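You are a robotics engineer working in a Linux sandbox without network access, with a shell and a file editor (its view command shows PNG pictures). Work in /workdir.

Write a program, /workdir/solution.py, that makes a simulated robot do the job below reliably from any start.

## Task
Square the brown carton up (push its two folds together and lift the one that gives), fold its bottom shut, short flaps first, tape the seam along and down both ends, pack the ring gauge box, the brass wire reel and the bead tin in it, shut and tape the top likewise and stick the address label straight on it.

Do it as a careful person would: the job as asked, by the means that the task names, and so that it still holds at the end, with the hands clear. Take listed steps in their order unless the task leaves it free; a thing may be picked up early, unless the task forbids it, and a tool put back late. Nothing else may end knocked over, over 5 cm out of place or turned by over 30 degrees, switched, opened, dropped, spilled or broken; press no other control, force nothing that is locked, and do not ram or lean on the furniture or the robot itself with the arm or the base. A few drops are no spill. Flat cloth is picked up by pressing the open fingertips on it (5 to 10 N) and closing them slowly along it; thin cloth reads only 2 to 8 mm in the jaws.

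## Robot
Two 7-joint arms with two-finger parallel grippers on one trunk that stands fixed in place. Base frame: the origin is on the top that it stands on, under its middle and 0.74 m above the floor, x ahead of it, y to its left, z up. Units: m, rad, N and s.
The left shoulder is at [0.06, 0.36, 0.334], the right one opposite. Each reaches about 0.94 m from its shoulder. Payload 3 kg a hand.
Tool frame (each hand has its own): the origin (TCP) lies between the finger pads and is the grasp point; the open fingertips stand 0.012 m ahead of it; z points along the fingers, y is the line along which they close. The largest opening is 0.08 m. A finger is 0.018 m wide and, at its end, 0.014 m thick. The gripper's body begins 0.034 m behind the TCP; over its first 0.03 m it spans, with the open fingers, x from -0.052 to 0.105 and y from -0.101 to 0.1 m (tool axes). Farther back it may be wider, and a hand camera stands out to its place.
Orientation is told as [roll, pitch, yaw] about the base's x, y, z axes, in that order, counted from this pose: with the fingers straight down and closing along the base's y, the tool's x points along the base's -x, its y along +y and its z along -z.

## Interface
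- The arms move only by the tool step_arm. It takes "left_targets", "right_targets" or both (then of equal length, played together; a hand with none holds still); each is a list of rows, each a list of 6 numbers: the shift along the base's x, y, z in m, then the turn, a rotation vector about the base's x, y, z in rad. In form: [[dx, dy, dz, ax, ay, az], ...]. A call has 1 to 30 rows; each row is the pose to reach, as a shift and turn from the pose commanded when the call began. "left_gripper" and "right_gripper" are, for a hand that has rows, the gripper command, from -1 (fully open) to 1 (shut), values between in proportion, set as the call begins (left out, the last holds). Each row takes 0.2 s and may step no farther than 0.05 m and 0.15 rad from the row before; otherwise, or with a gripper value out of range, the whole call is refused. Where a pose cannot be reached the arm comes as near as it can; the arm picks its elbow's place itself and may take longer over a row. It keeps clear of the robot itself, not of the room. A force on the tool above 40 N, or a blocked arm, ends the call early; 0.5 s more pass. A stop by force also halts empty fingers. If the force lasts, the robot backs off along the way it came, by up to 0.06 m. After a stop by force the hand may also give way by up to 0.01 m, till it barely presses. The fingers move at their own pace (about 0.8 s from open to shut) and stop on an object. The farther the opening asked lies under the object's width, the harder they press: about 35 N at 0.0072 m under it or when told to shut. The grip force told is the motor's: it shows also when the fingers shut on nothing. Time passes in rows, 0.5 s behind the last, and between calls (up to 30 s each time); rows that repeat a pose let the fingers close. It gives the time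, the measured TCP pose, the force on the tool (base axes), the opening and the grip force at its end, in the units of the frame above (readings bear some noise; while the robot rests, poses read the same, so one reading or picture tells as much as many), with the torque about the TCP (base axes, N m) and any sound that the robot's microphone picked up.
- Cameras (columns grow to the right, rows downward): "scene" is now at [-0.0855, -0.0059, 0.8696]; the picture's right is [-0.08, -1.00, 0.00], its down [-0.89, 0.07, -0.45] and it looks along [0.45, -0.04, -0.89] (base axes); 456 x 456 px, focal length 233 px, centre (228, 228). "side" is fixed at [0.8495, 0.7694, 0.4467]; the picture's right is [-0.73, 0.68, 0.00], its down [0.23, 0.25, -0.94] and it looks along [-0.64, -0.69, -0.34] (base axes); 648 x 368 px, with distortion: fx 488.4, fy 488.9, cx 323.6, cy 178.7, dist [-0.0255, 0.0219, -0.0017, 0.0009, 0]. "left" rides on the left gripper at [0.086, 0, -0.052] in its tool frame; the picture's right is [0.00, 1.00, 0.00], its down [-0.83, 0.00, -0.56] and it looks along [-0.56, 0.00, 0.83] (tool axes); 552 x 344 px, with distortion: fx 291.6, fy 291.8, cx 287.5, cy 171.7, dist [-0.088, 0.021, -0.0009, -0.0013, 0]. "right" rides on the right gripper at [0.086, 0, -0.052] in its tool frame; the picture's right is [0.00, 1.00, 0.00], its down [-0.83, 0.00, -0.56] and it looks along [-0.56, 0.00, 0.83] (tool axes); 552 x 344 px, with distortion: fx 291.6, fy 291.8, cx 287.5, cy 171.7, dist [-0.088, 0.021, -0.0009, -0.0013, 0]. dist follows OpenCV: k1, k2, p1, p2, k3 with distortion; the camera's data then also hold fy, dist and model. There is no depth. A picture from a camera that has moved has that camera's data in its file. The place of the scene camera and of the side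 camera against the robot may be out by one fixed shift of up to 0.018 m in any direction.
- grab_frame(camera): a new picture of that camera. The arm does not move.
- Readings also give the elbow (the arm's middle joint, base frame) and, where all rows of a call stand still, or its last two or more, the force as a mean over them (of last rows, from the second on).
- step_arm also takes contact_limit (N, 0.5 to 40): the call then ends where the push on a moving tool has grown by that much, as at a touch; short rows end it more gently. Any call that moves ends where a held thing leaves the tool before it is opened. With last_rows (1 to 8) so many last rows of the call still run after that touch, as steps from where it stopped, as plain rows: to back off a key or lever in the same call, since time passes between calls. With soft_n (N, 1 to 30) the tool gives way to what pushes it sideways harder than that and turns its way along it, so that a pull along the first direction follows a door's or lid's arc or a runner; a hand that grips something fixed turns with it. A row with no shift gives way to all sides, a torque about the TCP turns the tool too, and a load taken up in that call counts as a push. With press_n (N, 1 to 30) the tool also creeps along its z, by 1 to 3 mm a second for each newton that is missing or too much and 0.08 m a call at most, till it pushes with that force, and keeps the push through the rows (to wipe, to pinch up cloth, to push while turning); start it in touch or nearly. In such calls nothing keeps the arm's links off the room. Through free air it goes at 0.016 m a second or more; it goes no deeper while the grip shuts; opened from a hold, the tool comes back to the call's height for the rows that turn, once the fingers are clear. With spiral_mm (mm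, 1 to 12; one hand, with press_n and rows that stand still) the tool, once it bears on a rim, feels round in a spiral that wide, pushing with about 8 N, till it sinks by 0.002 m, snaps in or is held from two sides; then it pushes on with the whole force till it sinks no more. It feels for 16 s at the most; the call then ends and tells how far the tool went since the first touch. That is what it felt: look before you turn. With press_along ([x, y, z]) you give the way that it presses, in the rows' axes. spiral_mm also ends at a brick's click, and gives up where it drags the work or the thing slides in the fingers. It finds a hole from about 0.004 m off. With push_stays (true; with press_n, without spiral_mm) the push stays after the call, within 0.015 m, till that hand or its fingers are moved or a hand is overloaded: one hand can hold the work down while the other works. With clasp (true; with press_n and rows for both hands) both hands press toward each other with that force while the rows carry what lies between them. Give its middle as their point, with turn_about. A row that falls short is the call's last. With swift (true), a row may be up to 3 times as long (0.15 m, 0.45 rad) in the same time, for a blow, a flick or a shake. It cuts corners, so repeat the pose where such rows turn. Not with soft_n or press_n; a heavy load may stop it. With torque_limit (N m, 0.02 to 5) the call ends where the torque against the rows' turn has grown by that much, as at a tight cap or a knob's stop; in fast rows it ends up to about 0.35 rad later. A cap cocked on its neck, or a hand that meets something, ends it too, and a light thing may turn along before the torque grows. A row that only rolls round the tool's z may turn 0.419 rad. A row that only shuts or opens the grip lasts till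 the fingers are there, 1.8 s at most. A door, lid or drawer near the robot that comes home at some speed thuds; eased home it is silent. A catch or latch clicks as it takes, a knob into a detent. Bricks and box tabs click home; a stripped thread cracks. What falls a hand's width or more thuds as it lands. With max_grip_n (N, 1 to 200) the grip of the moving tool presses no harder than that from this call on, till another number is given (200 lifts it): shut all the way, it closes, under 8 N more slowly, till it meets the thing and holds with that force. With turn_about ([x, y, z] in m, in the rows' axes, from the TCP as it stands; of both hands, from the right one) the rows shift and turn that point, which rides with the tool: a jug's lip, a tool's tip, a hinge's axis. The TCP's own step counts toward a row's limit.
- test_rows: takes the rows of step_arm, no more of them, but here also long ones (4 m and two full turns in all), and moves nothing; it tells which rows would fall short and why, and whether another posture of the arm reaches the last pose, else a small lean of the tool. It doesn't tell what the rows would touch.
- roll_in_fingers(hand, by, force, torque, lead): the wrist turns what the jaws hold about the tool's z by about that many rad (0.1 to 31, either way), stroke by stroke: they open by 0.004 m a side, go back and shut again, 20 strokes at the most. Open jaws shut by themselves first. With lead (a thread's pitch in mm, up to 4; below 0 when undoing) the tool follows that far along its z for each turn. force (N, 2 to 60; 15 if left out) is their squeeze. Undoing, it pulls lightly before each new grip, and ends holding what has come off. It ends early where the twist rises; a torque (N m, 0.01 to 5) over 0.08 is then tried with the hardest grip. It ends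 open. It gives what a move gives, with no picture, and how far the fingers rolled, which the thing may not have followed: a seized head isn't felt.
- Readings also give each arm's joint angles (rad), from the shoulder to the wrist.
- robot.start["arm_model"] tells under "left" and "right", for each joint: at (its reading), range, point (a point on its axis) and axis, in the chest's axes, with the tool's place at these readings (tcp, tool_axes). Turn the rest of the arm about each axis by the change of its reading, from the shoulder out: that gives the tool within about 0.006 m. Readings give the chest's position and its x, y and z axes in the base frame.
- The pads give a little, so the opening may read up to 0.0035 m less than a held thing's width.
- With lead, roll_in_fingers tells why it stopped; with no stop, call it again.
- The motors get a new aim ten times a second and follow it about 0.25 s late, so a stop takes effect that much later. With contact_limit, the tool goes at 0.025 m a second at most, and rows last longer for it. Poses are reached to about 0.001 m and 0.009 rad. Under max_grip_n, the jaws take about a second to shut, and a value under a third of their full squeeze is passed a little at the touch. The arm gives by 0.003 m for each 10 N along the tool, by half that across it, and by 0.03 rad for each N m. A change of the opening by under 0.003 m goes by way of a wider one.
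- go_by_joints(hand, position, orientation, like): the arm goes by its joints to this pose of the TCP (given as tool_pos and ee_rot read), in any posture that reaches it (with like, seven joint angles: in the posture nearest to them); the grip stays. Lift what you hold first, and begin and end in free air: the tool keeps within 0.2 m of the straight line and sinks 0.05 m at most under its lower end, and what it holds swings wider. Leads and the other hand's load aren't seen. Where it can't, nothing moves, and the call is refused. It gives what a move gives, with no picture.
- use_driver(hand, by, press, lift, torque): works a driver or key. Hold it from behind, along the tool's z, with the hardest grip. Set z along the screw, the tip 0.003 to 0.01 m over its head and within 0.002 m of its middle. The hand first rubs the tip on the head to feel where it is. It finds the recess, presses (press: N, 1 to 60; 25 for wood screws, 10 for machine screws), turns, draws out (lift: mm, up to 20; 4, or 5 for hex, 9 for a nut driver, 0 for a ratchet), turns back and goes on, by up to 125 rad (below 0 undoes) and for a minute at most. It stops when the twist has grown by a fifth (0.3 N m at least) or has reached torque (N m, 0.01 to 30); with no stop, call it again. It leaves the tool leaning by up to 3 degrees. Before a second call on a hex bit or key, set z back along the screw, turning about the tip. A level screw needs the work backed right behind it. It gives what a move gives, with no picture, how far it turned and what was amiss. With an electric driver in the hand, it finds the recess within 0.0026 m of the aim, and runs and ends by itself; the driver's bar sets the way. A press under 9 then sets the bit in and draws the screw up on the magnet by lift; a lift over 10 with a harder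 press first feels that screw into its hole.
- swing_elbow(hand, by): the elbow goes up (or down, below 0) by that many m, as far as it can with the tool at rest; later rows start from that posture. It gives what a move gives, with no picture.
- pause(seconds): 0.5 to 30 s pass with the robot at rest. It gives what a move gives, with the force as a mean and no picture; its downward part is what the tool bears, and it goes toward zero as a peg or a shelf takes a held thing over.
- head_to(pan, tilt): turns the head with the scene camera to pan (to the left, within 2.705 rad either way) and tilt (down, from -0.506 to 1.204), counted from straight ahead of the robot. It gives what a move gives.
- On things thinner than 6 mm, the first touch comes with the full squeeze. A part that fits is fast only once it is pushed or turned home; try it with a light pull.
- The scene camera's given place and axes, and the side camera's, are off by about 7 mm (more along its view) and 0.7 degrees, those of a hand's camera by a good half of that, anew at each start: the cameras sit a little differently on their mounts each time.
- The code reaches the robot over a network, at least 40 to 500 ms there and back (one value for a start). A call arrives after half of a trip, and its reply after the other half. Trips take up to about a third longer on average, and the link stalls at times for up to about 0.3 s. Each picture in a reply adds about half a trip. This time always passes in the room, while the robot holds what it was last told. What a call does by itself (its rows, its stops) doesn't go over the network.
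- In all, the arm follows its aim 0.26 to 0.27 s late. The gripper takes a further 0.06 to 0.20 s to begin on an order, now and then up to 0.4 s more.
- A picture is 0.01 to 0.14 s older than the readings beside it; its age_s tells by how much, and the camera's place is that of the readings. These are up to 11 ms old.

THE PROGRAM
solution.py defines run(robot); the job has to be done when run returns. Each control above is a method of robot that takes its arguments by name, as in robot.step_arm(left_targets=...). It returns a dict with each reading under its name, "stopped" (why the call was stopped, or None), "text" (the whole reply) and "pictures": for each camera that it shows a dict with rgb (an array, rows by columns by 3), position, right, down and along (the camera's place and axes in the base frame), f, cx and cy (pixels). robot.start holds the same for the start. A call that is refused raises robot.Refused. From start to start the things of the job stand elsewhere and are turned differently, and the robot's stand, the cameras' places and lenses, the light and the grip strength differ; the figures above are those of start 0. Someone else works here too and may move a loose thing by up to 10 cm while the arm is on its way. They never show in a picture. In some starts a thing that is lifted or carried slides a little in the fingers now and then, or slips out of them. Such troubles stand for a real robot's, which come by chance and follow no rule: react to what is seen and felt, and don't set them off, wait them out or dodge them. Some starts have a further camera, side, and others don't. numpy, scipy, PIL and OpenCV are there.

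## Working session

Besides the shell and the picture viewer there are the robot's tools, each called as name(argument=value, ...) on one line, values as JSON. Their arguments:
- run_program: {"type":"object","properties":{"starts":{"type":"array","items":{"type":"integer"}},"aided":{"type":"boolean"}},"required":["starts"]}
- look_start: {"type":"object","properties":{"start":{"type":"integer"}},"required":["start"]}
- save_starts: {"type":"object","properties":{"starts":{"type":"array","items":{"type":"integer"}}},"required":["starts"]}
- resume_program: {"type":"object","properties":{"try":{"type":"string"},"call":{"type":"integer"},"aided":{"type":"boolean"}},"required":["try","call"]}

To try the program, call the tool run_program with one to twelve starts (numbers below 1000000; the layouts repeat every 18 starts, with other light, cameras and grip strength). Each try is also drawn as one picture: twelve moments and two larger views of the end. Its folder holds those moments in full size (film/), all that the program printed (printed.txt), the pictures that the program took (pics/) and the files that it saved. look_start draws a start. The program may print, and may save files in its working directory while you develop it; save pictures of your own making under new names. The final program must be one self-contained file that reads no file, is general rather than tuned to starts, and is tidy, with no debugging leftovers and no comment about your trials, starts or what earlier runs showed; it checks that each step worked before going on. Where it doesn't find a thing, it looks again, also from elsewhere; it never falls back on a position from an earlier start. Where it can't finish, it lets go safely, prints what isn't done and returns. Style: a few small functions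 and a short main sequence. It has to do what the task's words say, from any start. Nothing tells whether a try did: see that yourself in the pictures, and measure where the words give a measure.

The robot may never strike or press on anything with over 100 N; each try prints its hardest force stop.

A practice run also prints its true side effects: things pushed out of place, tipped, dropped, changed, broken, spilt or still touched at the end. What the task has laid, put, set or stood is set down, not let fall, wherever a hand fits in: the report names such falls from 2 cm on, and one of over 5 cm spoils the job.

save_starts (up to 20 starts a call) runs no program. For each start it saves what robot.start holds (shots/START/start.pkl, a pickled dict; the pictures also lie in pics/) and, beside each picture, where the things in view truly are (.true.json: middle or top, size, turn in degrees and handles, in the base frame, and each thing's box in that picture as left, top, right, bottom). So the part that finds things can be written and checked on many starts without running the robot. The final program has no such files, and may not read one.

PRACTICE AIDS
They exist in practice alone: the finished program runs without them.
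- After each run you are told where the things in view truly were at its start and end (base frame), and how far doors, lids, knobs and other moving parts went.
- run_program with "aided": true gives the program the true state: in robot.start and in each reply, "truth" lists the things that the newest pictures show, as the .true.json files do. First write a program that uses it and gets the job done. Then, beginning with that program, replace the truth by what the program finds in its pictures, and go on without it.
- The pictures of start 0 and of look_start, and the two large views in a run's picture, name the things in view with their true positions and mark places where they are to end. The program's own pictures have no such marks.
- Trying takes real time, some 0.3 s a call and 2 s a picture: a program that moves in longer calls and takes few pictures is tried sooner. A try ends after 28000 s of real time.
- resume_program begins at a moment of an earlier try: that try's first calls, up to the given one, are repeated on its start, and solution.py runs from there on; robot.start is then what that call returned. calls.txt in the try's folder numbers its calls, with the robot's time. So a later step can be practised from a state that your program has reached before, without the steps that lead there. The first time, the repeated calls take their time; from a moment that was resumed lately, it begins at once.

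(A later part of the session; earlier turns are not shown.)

```bash
cd /workdir; ls; ls src dev runs
```

```text
dev
pics
runs
shots
solution.py
src
start0
dev:
__pycache__
aid.py
box.py
crop.py
dry.py
fit.py
geo.py
kin.py
lib.py
mk.py
mont.py
pk.py
vis.py

runs:
002_start0
003_start0
004_start0
005_start0
006_start0
007_start0
008_start7
009_start7
010_start7
011_start7
012_start7
013_start7
014_start7
015_start7
016_start7
017_start7
018_start7
019_start7
020_start7
021_start7
022_start7
023_start7
024_start7
025_start7
026_start7
027_start13
027_start7
028_start13
028_start7
029_start7
030_start7
031_start7

src:
10_core.py
20_sight.py
30_square.py
40_shut.py
50_turn.py
90_main.py
```

```bash
cd /workdir; cat src/10_core.py src/20_sight.py src/30_square.py
```

```text
"""Squares a flat carton up, shuts and tapes its bottom, packs it, shuts and tapes its top and labels it.

Poses are 4 x 4 matrices in the base frame; lengths are in m and angles in degrees.
"""
import cv2
import numpy as np
from scipy.optimize import least_squares
from scipy.spatial.transform import Rotation

LONG, WIDE, WALL, FLAP, CARD = 0.21, 0.15, 0.101, 0.075, 0.004
X, Y, Z = np.eye(3)
DOWN = np.diag([-1.0, 1.0, -1.0, 1.0])
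SIDE = {'left': 1, 'right': -1}
OPEN = 0.08
PARK_JOINTS = [-0.06, -0.38, 0.06, 2.48, 0.02, 1.05, -0.02]


class Trouble(Exception):
    """A step did not work."""


def require(condition, message):
    if not condition:
        raise Trouble(message)


# ---------------------------------------------------------------- geometry

def sin(angle):
    return np.sin(np.radians(angle))


def cos(angle):
    return np.cos(np.radians(angle))


def at(x=0.0, y=0.0, z=0.0):
    pose = np.eye(4)
    pose[:3, 3] = x, y, z
    return pose


def spin(vector):
    """The turn by a rotation vector given in degrees."""
    pose = np.eye(4)
    pose[:3, :3] = Rotation.from_rotvec(np.radians(vector)).as_matrix()
    return pose


def rx(angle):
    return spin(angle * X)


def ry(angle):
    return spin(angle * Y)


def rz(angle):
    return spin(angle * Z)


def inv(pose):
    return np.linalg.inv(pose)


def place(pose):
    return pose[:3, 3]


def heading(pose):
    return np.degrees(np.arctan2(pose[1, 0], pose[0, 0]))


def apart(a, b):
    """Distance and angle between two poses."""
    turn = Rotation.from_matrix(a[:3, :3].T @ b[:3, :3]).magnitude()
    return np.linalg.norm(place(a) - place(b)), np.degrees(turn)


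def tool(x=0.0, y=0.0, z=0.0, roll=0, pitch=0, yaw=0):
    """Fingers down, twisted by yaw, then leaned with the wrist toward +x (pitch) and toward -y (roll)."""
    return at(x, y, z) @ rx(roll) @ ry(pitch) @ rz(yaw) @ DOWN


def raised(pose, height):
    return at(z=height) @ pose


def backed(pose, distance):
    return pose @ at(z=-distance)


def touching(point, normal, turn, opening=0.0):
    """The tool pose, turned as given, whose fingertips touch a plane at that point."""
    side = np.clip(-6 * turn[:3, :3].T @ normal, -1, 1)
    return at(*point) @ turn @ at(-0.009 * side[0], -(0.014 + opening / 2) * side[1], -0.012)


def unwound(hand, pose):
    """Place, lean and twist of a tool pose; the twist is counted within the range of that hand's wrist."""
    axis = np.cross(-Z, pose[:3, 2])
    lean = axis / max(np.linalg.norm(axis), 1e-9) * np.degrees(np.arccos(np.clip(-pose[2, 2], -1, 1)))
    middle = -70 * SIDE[hand]
    twist = (heading(spin(-lean) @ pose @ DOWN) - middle + 180) % 360 - 180 + middle
    return np.r_[place(pose), lean, twist]


def wound(vector):
    return at(*vector[:3]) @ spin(vector[3:6]) @ rz(vector[6]) @ DOWN


# ---------------------------------------------------------------- the robot

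class Rig:
    """The robot, moved by absolute poses."""

    def __init__(self, robot):
        self.robot = robot
        self.state = robot.start

    def call(self, control, **arguments):
        self.state = getattr(self.robot, control)(**arguments)

    def pose(self, hand):
        turn = Rotation.from_euler('xyz', self.state[hand + '_ee_rot']).as_rotvec()
        return at(*self.state[hand + '_tool_pos']) @ spin(np.degrees(turn)) @ DOWN

    def force(self, hand):
        return np.array(self.state[hand + '_contact_force'])

    def opening(self, hand):
        return self.state[hand + '_opening']

    def aim(self, hand):
        """The commanded pose: the measured one without what the arm gives under its load."""
        pose, force = self.pose(hand), self.force(hand)
        give = 0.00015 * (force + pose[:3, 2] * (force @ pose[:3, 2]))
        return at(*-give) @ pose

    def rows(self, paths, step, swing):
        """One call's rows toward the waypoints; those that it reaches are taken off the paths."""
        start = {hand: self.aim(hand) for hand in paths}
        last = {hand: unwound(hand, start[hand]) for hand in paths}
        rows = {hand: [] for hand in paths}
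        count = 0
        while all(paths.values()):
            way = {hand: 0 * last[hand] if path[0] is None else unwound(hand, path[0]) - last[hand]
                   for hand, path in paths.items()}
            parts = 1 + int(max(max(np.linalg.norm(w[:3]) / step, (np.linalg.norm(w[3:6]) + abs(w[6])) / swing)
                                for w in way.values()))
            for _ in range(parts):
                ahead = {hand: wound(last[hand] + way[hand] / parts) for hand in paths}
                if count == 30 or any(apart(ahead[hand], start[hand])[1] > 160 for hand in paths):
                    return rows, last
                count += 1
                for hand in paths:
                    last[hand] = last[hand] + way[hand] / parts
                    turn = Rotation.from_matrix(ahead[hand][:3, :3] @ start[hand][:3, :3].T).as_rotvec()
                    rows[hand].append(np.r_[place(ahead[hand]) - place(start[hand]), turn].tolist())
            for path in paths.values():
                path.pop(0)
        return rows, last

    def move(self, left=None, right=None, grip=None, step=0.04, swing=7.5, **options):
        """Moves the hands through their waypoints (None holds still for a row); False if a touch ended it."""
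        paths = {hand: list(path) for hand, path in (('left', left), ('right', right)) if path is not None}
        longest = max(map(len, paths.values()))
        for path in paths.values():
            path += [None] * (longest - len(path))
        if grip is not None:
            openings = grip if isinstance(grip, dict) else dict.fromkeys(paths, grip)
            options.update({hand + '_gripper': 1 - 2 * opening / OPEN for hand, opening in openings.items()})
        while all(paths.values()):
            rows, ends = self.rows(paths, step, swing)
            self.call('step_arm', **{hand + '_targets': rows[hand] for hand in rows}, **options)
            if self.state['stopped']:
                require('as was asked' in self.state['stopped'], 'a move was ' + self.state['stopped'])
                return False
            for hand in paths:
                distance, angle = apart(self.pose(hand), wound(ends[hand]))
                require('press_n' in options or (distance < 0.012 and angle < 5), f'the {hand} hand fell short')
        return True

    def go(self, hand, *path, **options):
        return self.move(**{hand: path}, **options)

    def grip(self, hand, opening, **options):
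        self.go(hand, *[None] * 5, grip=opening, **options)
        return self.opening(hand)

    def posture(self, hand, pose, joints):
        """Goes to a pose nearby in the arm's posture nearest to these joint angles."""
        angles = Rotation.from_matrix((pose @ DOWN)[:3, :3]).as_euler('xyz')
        self.call('go_by_joints', hand=hand, position=place(pose).tolist(), orientation=angles.tolist(), like=joints)

    def park(self, *hands):
        poses = {hand: tool(0.48, 0.36 * SIDE[hand], 0.33) for hand in hands}
        self.move(**{hand: [pose] for hand, pose in poses.items()}, grip=OPEN)
        for hand in hands:
            if np.abs(np.subtract(self.state[hand + '_joint angles'], PARK_JOINTS)).max() > 0.25:
                self.posture(hand, poses[hand], PARK_JOINTS)

    def picture(self, camera):
        return self.robot.grab_frame(camera=camera)['pictures'][camera]


# ---------------------------------------------------------------- sight

CAMERA = at(0.086, 0, -0.052) @ ry(-34.2) @ rz(90)


def viewpoint(target, distance, roll=0, pitch=0, yaw=0):
    """The tool pose whose camera looks at the target from that far, leaned and twisted as in tool()."""
    return tool(*target, roll, pitch, yaw) @ at(z=-distance) @ rz(90) @ inv(CAMERA)


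# ---------------------------------------------------------------- squaring up
# The frame of the flat carton lies on its right fold, with x toward the bottom flaps and y toward the left fold.

FLAP_TIP = WALL / 2 + FLAP


def survey(rig):
    rig.move(left=[viewpoint((0.25, 0.3, 0), 0.45, pitch=10)], right=[viewpoint((0.22, -0.1, 0), 0.45, pitch=10)],
             grip=OPEN)
    rig.edge = see_edge(rig)
    rig.spot = at(min(0.31, rig.edge - 0.077), 0.135) @ rz(-12)


def look_at_flat(rig):
    rig.move(left=[viewpoint((0.27, 0.22, 0), 0.4, pitch=10)], right=[viewpoint((0.22, -0.1, 0), 0.45, pitch=10)])
    return see_flat(rig)


def drag_to_edge(rig):
    """Slides the flat carton under two fingertips until its bottom flaps stand over the table's edge."""
    goal = at(max(rig.edge - 0.101, 0.258), 0.035) @ rz(-8)
    press = tool(0, 0.14, 0.023, yaw=90)
    for _ in range(5):
        flat = look_at_flat(rig)
        distance, angle = apart(flat, goal)
        if distance < 0.008 and angle < 2.5:
            return flat
        rig.move(left=[tool(0.48, 0.4, 0.33)], right=[raised(flat @ press, 0.12), raised(flat @ press, 0.02)], grip=OPEN)
        rig.go('right', flat @ press, step=0.005)
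        rig.go('right', *[None] * 6, goal @ press, step=0.012, swing=3, press_n=8)
        rig.go('right', raised(goal @ press, 0.12))
    raise Trouble('the flat carton does not slide to the edge')


def at_left_fold(flat, shear, above=0.002):
    """The left fingers against the left fold of a carton opened by that angle."""
    lever = WIDE if shear < 90 else 0.127
    across = LONG + lever * cos(shear) + CARD * sin(shear) + 0.014
    return flat @ tool(0, across, max(0.0168, WIDE * sin(shear) + above), pitch=27)


def squeeze(rig, flat):
    """Pushes the two folds together and lifts the left one; gives the carton's frame as the fingers felt it."""
    stop = tool(0, -0.009, 0.0143, yaw=90)
    left, right = flat @ at(y=0.012) @ at_left_fold(at(), 0), flat @ at(y=-0.012) @ stop
    rig.move([raised(left, 0.12), raised(left, 0.015)], [raised(right, 0.12), raised(right, 0.015)], grip=0)
    rig.move([left], [right], step=0.004)
    rig.move([None] * 12, [None], clasp=True, press_n=20)
    felt = place(inv(flat) @ (rig.pose('left') + rig.pose('right') - left - right))[1] / 2
    flat = flat @ at(y=felt)
    for shears, force in ((range(2, 15, 2), 20), (range(14, 27, 2), 10)):
        path = [at_left_fold(flat, shear, 0.011) for shear in shears]
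        offset = at(*(place(rig.aim('left')) - place(path[0]))[:2])
        rig.move([offset @ pose for pose in path], [None], clasp=True, press_n=force)
    rig.move([at_left_fold(flat, shear, 0.008) for shear in range(29, 51, 3)] + [None] * 15, [flat @ stop])
    rig.go('left', *[at_left_fold(flat, shear) for shear in range(46, 17, -4)])
    return flat


def flap_grip(flat):
    """The right hand, level, at the free edge of the lower long flap."""
    return flat @ at(FLAP_TIP - 0.005, 0.12, CARD / 2) @ rz(-23) @ tool(pitch=90, yaw=90)


def open_fully(rig, flat):
    """Holds the lower flap and pushes the left fold past square, so that the walls spring back to square."""
    grip = flap_grip(flat)
    rig.go('right', flat @ tool(0, -0.02, 0.08, yaw=90), flat @ tool(0.16, -0.02, 0.15, pitch=30, yaw=90),
           raised(backed(grip, 0.04), 0.12), grip=0.02)
    rig.posture('right', raised(backed(grip, 0.04), 0.08), [0.6, 1.3, -0.1, 1.0, 1.3, 1.9, -0.8])
    rig.go('right', backed(grip, 0.035), step=0.02)
    rig.go('right', grip, step=0.008)
    require(rig.grip('right', 0) > 0.0003, 'the lower flap is not in the fingers')
    rig.go('left', *[at_left_fold(flat, shear) for shear in range(18, 135, 4)], None)
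    rig.call('pause', seconds=15)
    rig.go('left', *[at_left_fold(flat, shear) for shear in range(124, 79, -6)])
    rig.go('left', raised(at(y=0.03) @ rig.pose('left'), 0.05), tool(0.48, 0.4, 0.33))


def stand_up(rig, lying, upright, lift):
    """Turns the carton that the right hand holds by a flap from one pose to the other and sets it down."""
    held = inv(lying) @ rig.pose('right')
    start, end = lying @ held, upright @ held
    path = []
    for part in (0, 0.1, 0.2, 0.35, 0.5, 0.75, 1):
        pose = wound(unwound('right', start) * (1 - part) + unwound('right', end) * part)
        pose[2, 3] = lift(90 * part)
        path.append(pose)
    rig.go('right', *path, raised(end, 0.008), step=0.025, swing=5)
    rig.go('right', raised(end, -0.004), step=0.002, contact_limit=3)


def square_up(rig):
    flat = squeeze(rig, drag_to_edge(rig))
    open_fully(rig, flat)
    upright = rig.spot @ at(WIDE / 2 + CARD, -LONG / 2, FLAP_TIP + 0.0015) @ ry(-90)
    stand_up(rig, flat, upright, lambda turned: 0.03 + 0.246 * sin(turned))
    rig.grip('right', 0.03)
    rig.go('right', backed(rig.pose('right'), 0.06))
    rig.park('left', 'right')
    rig.box = rig.spot
```

```bash
cd /workdir; cat src/40_shut.py src/50_turn.py src/90_main.py; cat dev/aid.py dev/mk.py
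```

```text
# ---------------------------------------------------------------- shutting and taping
# The frame of the standing carton lies on the table under its middle, with x forward and y along the seam.
# The rim is the height of the creases of the upper long flaps.

RIM_UPSIDE_DOWN, RIM_UPRIGHT = FLAP + WALL + 0.001, CARD + WALL
ROLLER = 0.012
ON_GUN = tool(0.202, -0.0255, 0, pitch=25)
GUN_UPRIGHT = ry(-90) @ rx(180)


def look_at_carton(rig, rim, flaps):
    middle = place(rig.box) + Z * (rim - 0.02)
    rig.move([viewpoint(middle, 0.36, roll=-30, pitch=25)], [viewpoint(middle, 0.36, roll=35, pitch=15)], grip=OPEN)
    rig.box = see_standing(rig, rim, flaps)
    return rig.box


def on_flap(outward, hinge, angle, lever, turn, opening=0.0):
    """The fingertips against the outside of a flap that is folded in by that angle."""
    along, normal = Z * cos(angle) - outward * sin(angle), outward * cos(angle) + Z * sin(angle)
    return touching(hinge + lever * along + CARD * normal, normal, turn, opening)


def fold_short_flaps(rig, box, rim):
    """Bends both short flaps in at once, past level, since they spring back."""
    def path(side):
        hinge, turn = np.array([-0.017, side * LONG / 2, rim - CARD]), tool(roll=-38 * side, pitch=23)
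        arc = [on_flap(side * Y, hinge, angle, 0.035, turn) for angle in (*range(0, 126, 5), *[125] * 8, *range(115, 54, -15))]
        way = [at(0.08, 0.04 * side, 0.06) @ arc[0], at(0.06, 0.03 * side) @ arc[0], at(y=0.02 * side) @ arc[0], *arc, at(0.02, 0.02 * side, 0.06) @ arc[-1], at(0.08, 0.03 * side, 0.09) @ arc[-1]]
        return [box @ pose for pose in way]
    rig.move(path(1), path(-1), grip=0)


def fold_long_flaps(rig, box, rim, splay):
    """Folds the long flaps down on the short ones; the right hand stays on the seam and holds both."""
    def front(angle):
        pitch = np.interp(angle, [-70, 0], [70, 32])
        rolled = 0.009 * np.clip(6 * cos(angle + pitch), -1, 1)
        return box @ on_flap(X, np.array([WIDE / 2, 0.045, rim]), angle, 0.055 + rolled, tool(pitch=pitch, yaw=180), 0.05)

    def back(angle):
        return box @ on_flap(-X, np.array([-WIDE / 2, -0.07, rim]), angle, 0.06, tool(roll=30, yaw=90), 0.016)

    hold = box @ tool(-0.033, 0, rim + 0.008, pitch=-6)
    start = front(-splay - 14)
    rig.move([at(0.1, 0.12, 0.1) @ rig.pose('left'), at(0.06, 0, 0.08) @ start],
             [raised(rig.pose('right'), 0.03), raised(hold, 0.1)], grip={'left': 0.05, 'right': OPEN})
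    rig.posture('left', at(0.06, 0, 0.08) @ start, [-0.7, 0.5, 1.2, 1.9, -0.2, 1.8, -2.6])
    rig.move([at(0.06) @ start, start], [raised(hold, 0.04), hold], step=0.012)
    rig.go('left', *[front(angle) for angle in np.arange(45, -splay - 14, -4)[::-1]])
    rig.go('right', raised(hold, 0.04), box @ tool(-0.035, -0.07, rim + 0.1, pitch=-6), step=0.025)
    rig.go('right', raised(back(-22), 0.05), grip=0.016)
    rig.posture('right', raised(back(-22), 0.05), [0.8, -0.6, 0.6, 2.8, 1.0, 0.5, -1.0])
    rig.go('left', *[front(angle) for angle in range(48, 89, 4)])
    rig.go('left', *[None] * 8, press_n=22, press_along=[0, 0, -1], push_stays=True)
    seam = box @ touching((0, -0.07, rim + CARD + 0.002), Z, tool(roll=30, yaw=90))
    rig.go('right', *[back(angle) for angle in range(-22, 87, 4)], seam, step=0.01)
    rig.go('right', *[None] * 8, press_n=20, press_along=[0, 0, -1], push_stays=True)
    rig.go('left', at(0.03, 0.03, 0.08) @ rig.pose('left'))


def fetch_gun(rig):
    rig.go('left', tool(0.5, 0.4, 0.36, pitch=20, yaw=-90), grip=OPEN)
    rig.park('left')
    rig.go('left', viewpoint((0.22, 0.55, 0), 0.38, pitch=10, roll=-10))
    rig.gun = see_gun(rig)
    grip = rig.gun @ ON_GUN
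    rig.go('left', at(0.08, 0, 0.12) @ grip, backed(grip, 0.04))
    rig.go('left', grip, step=0.015)
    require(0.012 < rig.grip('left', 0) < 0.03, 'the tape gun is not in the fingers')
    rig.go('left', raised(grip, 0.05), at(0.08, 0, 0.2) @ grip, tool(0.52, 0.5, 0.36, pitch=25, yaw=-30),
           tool(0.5, 0.45, 0.36, pitch=25, yaw=-170))


def return_gun(rig):
    grip = rig.gun @ ON_GUN
    rig.go('left', tool(0.5, 0.45, 0.36, pitch=25, yaw=-170), tool(0.52, 0.5, 0.36, pitch=25, yaw=-30),
           at(0.08, 0, 0.2) @ grip, raised(grip, 0.05), raised(grip, 0.01))
    rig.go('left', raised(grip, -0.005), step=0.002, contact_limit=4)
    rig.grip('left', OPEN)
    rig.go('left', backed(grip, 0.05), at(0.08, 0, 0.2) @ grip)


def tape_seam(rig, box, rim):
    """Rolls the gun up the left end, along the seam and down the right end, and cuts the tape there."""
    top = rim + CARD

    def gun(y, z, lean):
        return box @ at(0, y, z) @ rx(lean) @ GUN_UPRIGHT @ ON_GUN

    def roller():
        return place(inv(box) @ rig.aim('left') @ inv(ON_GUN))[1:]

    def roll(points, toward, force=8, **options):
        along = box[:3, :3] @ toward / np.linalg.norm(toward)
        rig.go('left', *[gun(*point) for point in points], step=0.005, swing=2.5, press_n=force, press_along=along.tolist(), **options)

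    def line(start, end):
        return np.linspace(start, end, 12)

    rig.go('left', gun(0.2, top + 0.02, 0))
    rig.posture('left', gun(0.2, top + 0.02, 0), [-1.4, 0.9, 1.6, 2.3, -0.3, 2.2, -2.7])
    rig.go('left', gun(0.16, top - 0.06, -20), gun(0.135, top - 0.06, -20))
    require(not rig.go('left', gun(0.108, top - 0.06, -20), step=0.002, contact_limit=3), 'the roller does not meet the carton')
    y, z = roller()
    roll([(y, z, -20)] * 5 + [(y, top - 0.004, -20)], -Y)
    y, z = roller()
    roll([(y + ROLLER * (cos(a) - 1), top + ROLLER * sin(a) - 0.002, -20) for a in range(0, 91, 10)], -Y - Z)
    y, z = roller()
    roll([(0.05, z, -15)] * 4, -Z, 10, push_stays=True)
    hold_back_flap(rig, box, top)
    y, z = roller()
    roll(line((y, z, -15), (-0.03, z, 20)), -Z)
    y, z = roller()
    roll(line((y, z, 20), (-0.107, z, 55)), -Z)
    y, z = roller()
    roll([(y - ROLLER * sin(a), z + ROLLER * (cos(a) - 1), 55) for a in range(0, 91, 10)], Y - Z)
    y, z = roller()
    roll([(y, top - 0.07, 55)], Y)
    y, z = roller()
    roll(line((y, z, 55), (y, z, 28)), Y)
    rig.go('left', gun(-0.16, z, 28), step=0.01)
    rig.go('left', gun(-0.17, top + 0.05, 25), at(0.12) @ gun(-0.1, top + 0.06, 10), at(0.1) @ gun(0.2, top + 0.04, 0))


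def hold_back_flap(rig, box, top):
    """Takes the right hand off the seam, out of the gun's way, and holds the carton down by its back flap."""
    hold = box @ touching((-0.06, 0, top + 0.004), Z, tool(pitch=-32))
    rig.go('right', at(0, -0.02, 0.04) @ rig.pose('right'), box @ tool(-0.05, -0.09, top + 0.06),
           box @ tool(-0.075, -0.07, top + 0.05, pitch=-32), raised(hold, 0.02), hold, grip=OPEN)
    rig.go('right', *[None] * 10, press_n=20, press_along=[0, 0, -1], push_stays=True)


def shut_and_tape(rig, rim, splay):
    box = look_at_carton(rig, rim, (splay, 0))
    fold_short_flaps(rig, box, rim)
    fold_long_flaps(rig, box, rim, splay)
    fetch_gun(rig)
    tape_seam(rig, box, rim)
    peek(rig, 'taped')
    rig.go('right', raised(rig.pose('right'), 0.06), box @ tool(-0.02, -0.2, rim + 0.12))
    return_gun(rig)
    rig.park('left', 'right')


def shut_bottom(rig):
    shut_and_tape(rig, RIM_UPSIDE_DOWN, 0)


def shut_top(rig):
    shut_and_tape(rig, RIM_UPRIGHT, 68)


# ---------------------------------------------------------------- turning over

def lay_down(rig, box):
    """Clasps the upside-down carton by its ends and lays it on its back wall; gives its frame as it lies."""
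    def hands(frame, half_span):
        return [frame @ at(0.058, side * half_span, 0.126) @ ry(110) @ tool(roll=-20 * side, yaw=-90 * side) for side in (1, -1)]

    def move(frames, half_span, **options):
        return rig.move(*zip(*[hands(frame, half_span) for frame in frames]), **options)

    lying = rig.spot @ at(rig.lying_x, 0, WIDE / 2 + CARD) @ ry(-90) @ at(z=-0.126)
    ahead = box @ at(0.1, 0, 0.04)
    move([box @ at(0.12, 0, 0.14)], 0.17, grip=0.04)
    rig.posture('left', hands(ahead, 0.15)[0], [-0.5, 1.3, 0.7, 1.6, 0.2, 2.3, -0.7])
    rig.posture('right', hands(ahead, 0.15)[1], [0.5, 1.3, 0.0, 1.2, 1.1, 2.5, -0.8])
    move([box @ at(0.06), box], 0.135, step=0.02)
    move([box], 0.126)
    rig.move([None] * 8, [None], clasp=True, press_n=10)
    half_span = np.linalg.norm(place(rig.aim('left')) - place(rig.aim('right'))) / 2
    turning = [rig.spot @ at(rig.lying_x + 0.03, 0, 0.15) @ ry(-angle) @ at(z=-0.126) for angle in (10, 30, 50, 70, 90)]
    move([raised(box, 0.02), *turning, raised(lying, 0.009)], half_span, clasp=True, press_n=10, step=0.02, swing=5)
    move([raised(lying, 0.001)], half_span, step=0.002)
    move([lying], 0.14)
    move([at(0.08, 0, 0.11) @ lying], 0.16)
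    return lying


def raise_up(rig, lying):
    """Takes the lying carton by its upper long flap and stands it on its bottom; the right hand keeps its hold."""
    grip = lying @ at(WIDE / 2 + CARD / 2, -0.05, 0.006) @ ry(90) @ rz(-10) @ tool(pitch=90, yaw=90)
    rig.go('right', raised(backed(grip, 0.05), 0.08), grip=0.03)
    rig.posture('right', raised(backed(grip, 0.05), 0.04), [0.5, 1.0, 0.1, 1.2, 0.9, 2.1, -0.85])
    rig.go('right', backed(grip, 0.04), grip, step=0.015)
    require(rig.grip('right', 0) > 0.0003, 'the upper flap is not in the fingers')
    upright = rig.spot @ at(z=RIM_UPSIDE_DOWN + CARD) @ ry(180)
    stand_up(rig, lying, upright, lambda turned: np.interp(turned, [0, 25, 60, 90], [0.18, 0.255, 0.255, 0.2]))


def splay_front_flap(rig, box):
    """Bends the front flap far out, so that a hand fits into the carton."""
    def inside(angle):
        pitch = np.interp(angle, [-120, -60, 0], [35, 10, 5])
        along, normal = Z * cos(angle) - X * sin(angle), -X * cos(angle) - Z * sin(angle)
        return box @ touching(np.array([WIDE / 2, 0.045, RIM_UPRIGHT]) + 0.058 * along, normal, tool(pitch=pitch, yaw=180), 0.04)

    rig.go('right', *[None] * 8, press_n=15, press_along=[0, 0, -1], push_stays=True)
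    rig.go('left', at(0.08, 0.08, 0.12) @ inside(10), raised(inside(10), 0.05), grip=0.04)
    rig.go('left', *[inside(angle) for angle in range(10, -129, -6)], step=0.012)
    peek(rig, 'splayed')
    rig.call('pause', seconds=8)
    rig.go('left', *[inside(angle) for angle in range(-120, -49, 10)], at(0.04, 0.04, 0.1) @ inside(-50))


def turn_over(rig):
    box = look_at_carton(rig, RIM_UPSIDE_DOWN, (90, 90))
    rig.park('left', 'right')
    rig.lying_x = min(0.27, rig.edge - 0.05) - rig.spot[0, 3]
    lying = lay_down(rig, box)
    peek(rig, 'lying')
    rig.park('left')
    raise_up(rig, lying)
    peek(rig, 'up')
    rig.box = rig.spot
    splay_front_flap(rig, rig.box)
    rig.grip('right', 0.03)
    rig.go('right', backed(rig.pose('right'), 0.06))
    rig.park('left', 'right')


STEPS = [survey, square_up, shut_bottom, turn_over]
"""dev hook: logging, phases, truth"""
import numpy as np, pickle, json, traceback, cv2, os, time
np.set_printoptions(precision=4, suppress=True, linewidth=200)
class Spy:
    def __init__(s, robot, n0): s.r = robot; s.n = n0; s.start = robot.start; s.Refused = robot.Refused; s.truth = {}; s.tag = ''; s.last = robot.start
    def __getattr__(s, name):
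        def f(**k):
            try: r = getattr(s.r, name)(**k)
            except Exception as e:
                open('log.txt', 'a').write(f'REFUSED {name} {e}\n'); raise
            s.n += 1
            if name == 'grab_frame':
                c = k['camera']; s.truth.update({t['name']: t for t in r.get('truth', [])})
                pickle.dump({'pic': r['pictures'][c], 'truth': r.get('truth'), 'state': {a: b for a, b in s.last.items() if a not in ('pictures', 'truth', 'arm_model')}}, open(f'p{s.n:03d}_{s.tag}_{c}.pkl', 'wb'))
                open('log.txt', 'a').write(f'[{s.n}] pic {c}\n')
            elif 'left_tool_pos' in r:
                s.last = r
                hs = [h for h in ('left', 'right') if h + '_targets' in k or k.get('hand') == h] or ['left', 'right']
                ex = ' '.join(l.replace('hand out of reach, approached as far as the arm can','OOR')[:200] for l in r['text'].split('\n') if not l.startswith(('left_', 'right_', 'time', 'chest', 'head pan', 'left joints allow', 'right joints allow', 'stops so far', 'stopped', 'truth')))
                why = (r['stopped'] or '').split(';')[0].replace('the force on the tool ', '').replace(' (the readings are from after the stop)', '')[:90]
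                for h in hs:
                    g = lambda key, n: np.round(r[h + key], n).tolist()
                    open('log.txt', 'a').write(f"[{s.n}] {name[:2]}{len(k.get(h+'_targets',[]))} {h[0].upper()} p={g('_tool_pos',4)} F={g('_contact_force',1)} T={g('_torque',1)} o={r[h+'_opening']} q={g('_joint angles',1)} {why} {ex}\n".replace(', ', ' '))
            return r
        return f
def truth(rig, cams=('scene', 'left', 'right')):
    rig.robot.truth = {}
    for c in cams:
        if c in ('left', 'right', 'scene') or rig.has_side: rig.picture(c)
    return rig.robot.truth
def brief(T):
    s = ' '.join(f"{n[13:].replace(' flap','').replace('bottom','b').replace('top','t').replace(' wall','W').replace(' ','')}={t['now']:.0f}" for n, t in sorted(T.items()) if 'now' in t)
    c = T.get('brown carton'); i = T.get('brown carton inside')
    return f"{s} {c and (c['centre'], c['yaw'], c['tilt'])} {i and (i['top'], i['yaw'])}"
def peek(rig, tag='', cams=('scene', 'side')):
    T = truth(rig, cams); m = f'   [{rig.robot.n}] {tag} {brief(T)}'; print(m); open('log.txt', 'a').write(m + '\n'); return T
def wrap(G, first=None, last=None, mem=None, fake=()):
    at, rz = G['at'], G['rz']
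    def see_edge(rig):
        truth(rig, ('left', 'right')); k = int(os.getcwd().split('start')[-1]) % 18
        return {9: .42, 6: .39, 11: .37, 16: .375, 12: .34, 13: .31}.get(k, .41)
    def see_flat(rig):
        c = peek(rig, 'flat', ('left',))['brown carton']
        return at(*c['centre'][:2]) @ rz(c['yaw'] - 90) @ at(y=-0.105)
    def see_standing(rig, *a, **k):
        T = peek(rig, 'standing', ('left', 'right', 'scene', 'side'))
        th = [T[f'brown carton {w} wall']['now'] for w in ('left', 'right') if f'brown carton {w} wall' in T]; th = th[0] if th else 90
        i = T.get('brown carton inside'); c = T.get('brown carton')
        if i: P = at(*i['top'][:2]) @ rz((i['yaw'] % 180) - 90)
        else:
            P = at(*c['centre'][:2]) @ rz((c['yaw'] % 180) - 90); P = P @ at(-0.077 * np.sign(P[0, 3] - rig.spot[0, 3]))
        return P @ at(y=0.075 * np.cos(np.radians(th)))
    def see_gun(rig, *a):
        t = truth(rig, ('left',)).get('red tape gun', {'centre': [0.214, 0.54, 0.029], 'yaw': -170}); return at(*t['centre']) @ rz(t['yaw'] + 180) @ at(-0.142, 0.0435)
    def see_item(rig, name, *a):
        t = truth(rig, ('right',))[name]; return at(*t['centre']) @ rz(t['yaw'])
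    def see_label(rig, *a):
        t = truth(rig, ('right',))['address label']; return at(*t['centre']) @ rz(t['yaw'] - 90)
    for k, v in list(locals().items()):
        if k.startswith('see_') and (k not in G or k in fake): G[k] = v
    G['peek'] = peek; G['truth'] = truth
    def run(robot):
        m = pickle.load(open(mem, 'rb')) if mem else {'n': 0, 'vars': {}}
        spy = Spy(robot, m['n']); rig = G['Rig'](spy); rig.has_side = 'side' in robot.start.get('pictures', {}); rig.__dict__.update(m['vars'])
        steps = G['STEPS']; names = [f.__name__ for f in steps]
        try:
            for f in steps[names.index(first) if first else 0: names.index(last) + 1 if last else None]:
                pickle.dump({'n': spy.n, 'vars': {k: v for k, v in rig.__dict__.items() if k not in ('robot', 'state')}}, open(f'mem_{f.__name__}.pkl', 'wb'))
                spy.tag = f.__name__; print(f'== {f.__name__} at call {spy.n}'); open('log.txt', 'a').write(f'== {f.__name__}\n'); f(rig)
            pickle.dump({'n': spy.n, 'vars': {k: v for k, v in rig.__dict__.items() if k not in ('robot', 'state')}}, open('mem_end.pkl', 'wb')); print('== end at call', spy.n)
        except Exception as e:
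            print(f'FAILED at call {spy.n}:', repr(e)[:300], ' <- '.join(f'{f.name}:{f.lineno}' for f in traceback.extract_tb(e.__traceback__)[::-1][:5]))
        peek(rig, 'final')
    return run
"""mk.py [first last memrun memphase] -> solution.py with dev hook ; mk.py final -> plain"""
import sys,glob,pickle
a=sys.argv[1:]; src=''.join(open(f).read() for f in sorted(glob.glob('/workdir/src/*.py')))
if a[:1]!=['final']:
    fake=tuple(x for x in a if x.startswith('see_')); a=[None if x=='-' else x for x in a if x not in fake]+[None]*4; mem=None
    if a[2]:
        d=glob.glob(f'/workdir/runs/{a[2]}_*')[0]; mem=f'{d}/mem_{a[3] or a[0]}.pkl'; print('resume',d.split('/')[-1],pickle.load(open(mem,'rb'))['n'])
    src+=f"\nimport sys; sys.path.insert(0,'/workdir/dev'); import aid\nrun=aid.wrap(globals(),{a[0]!r},{a[1]!r},{mem!r},{fake!r})\n"
open('/workdir/solution.py','w').write(src); compile(src,'s','exec')
```

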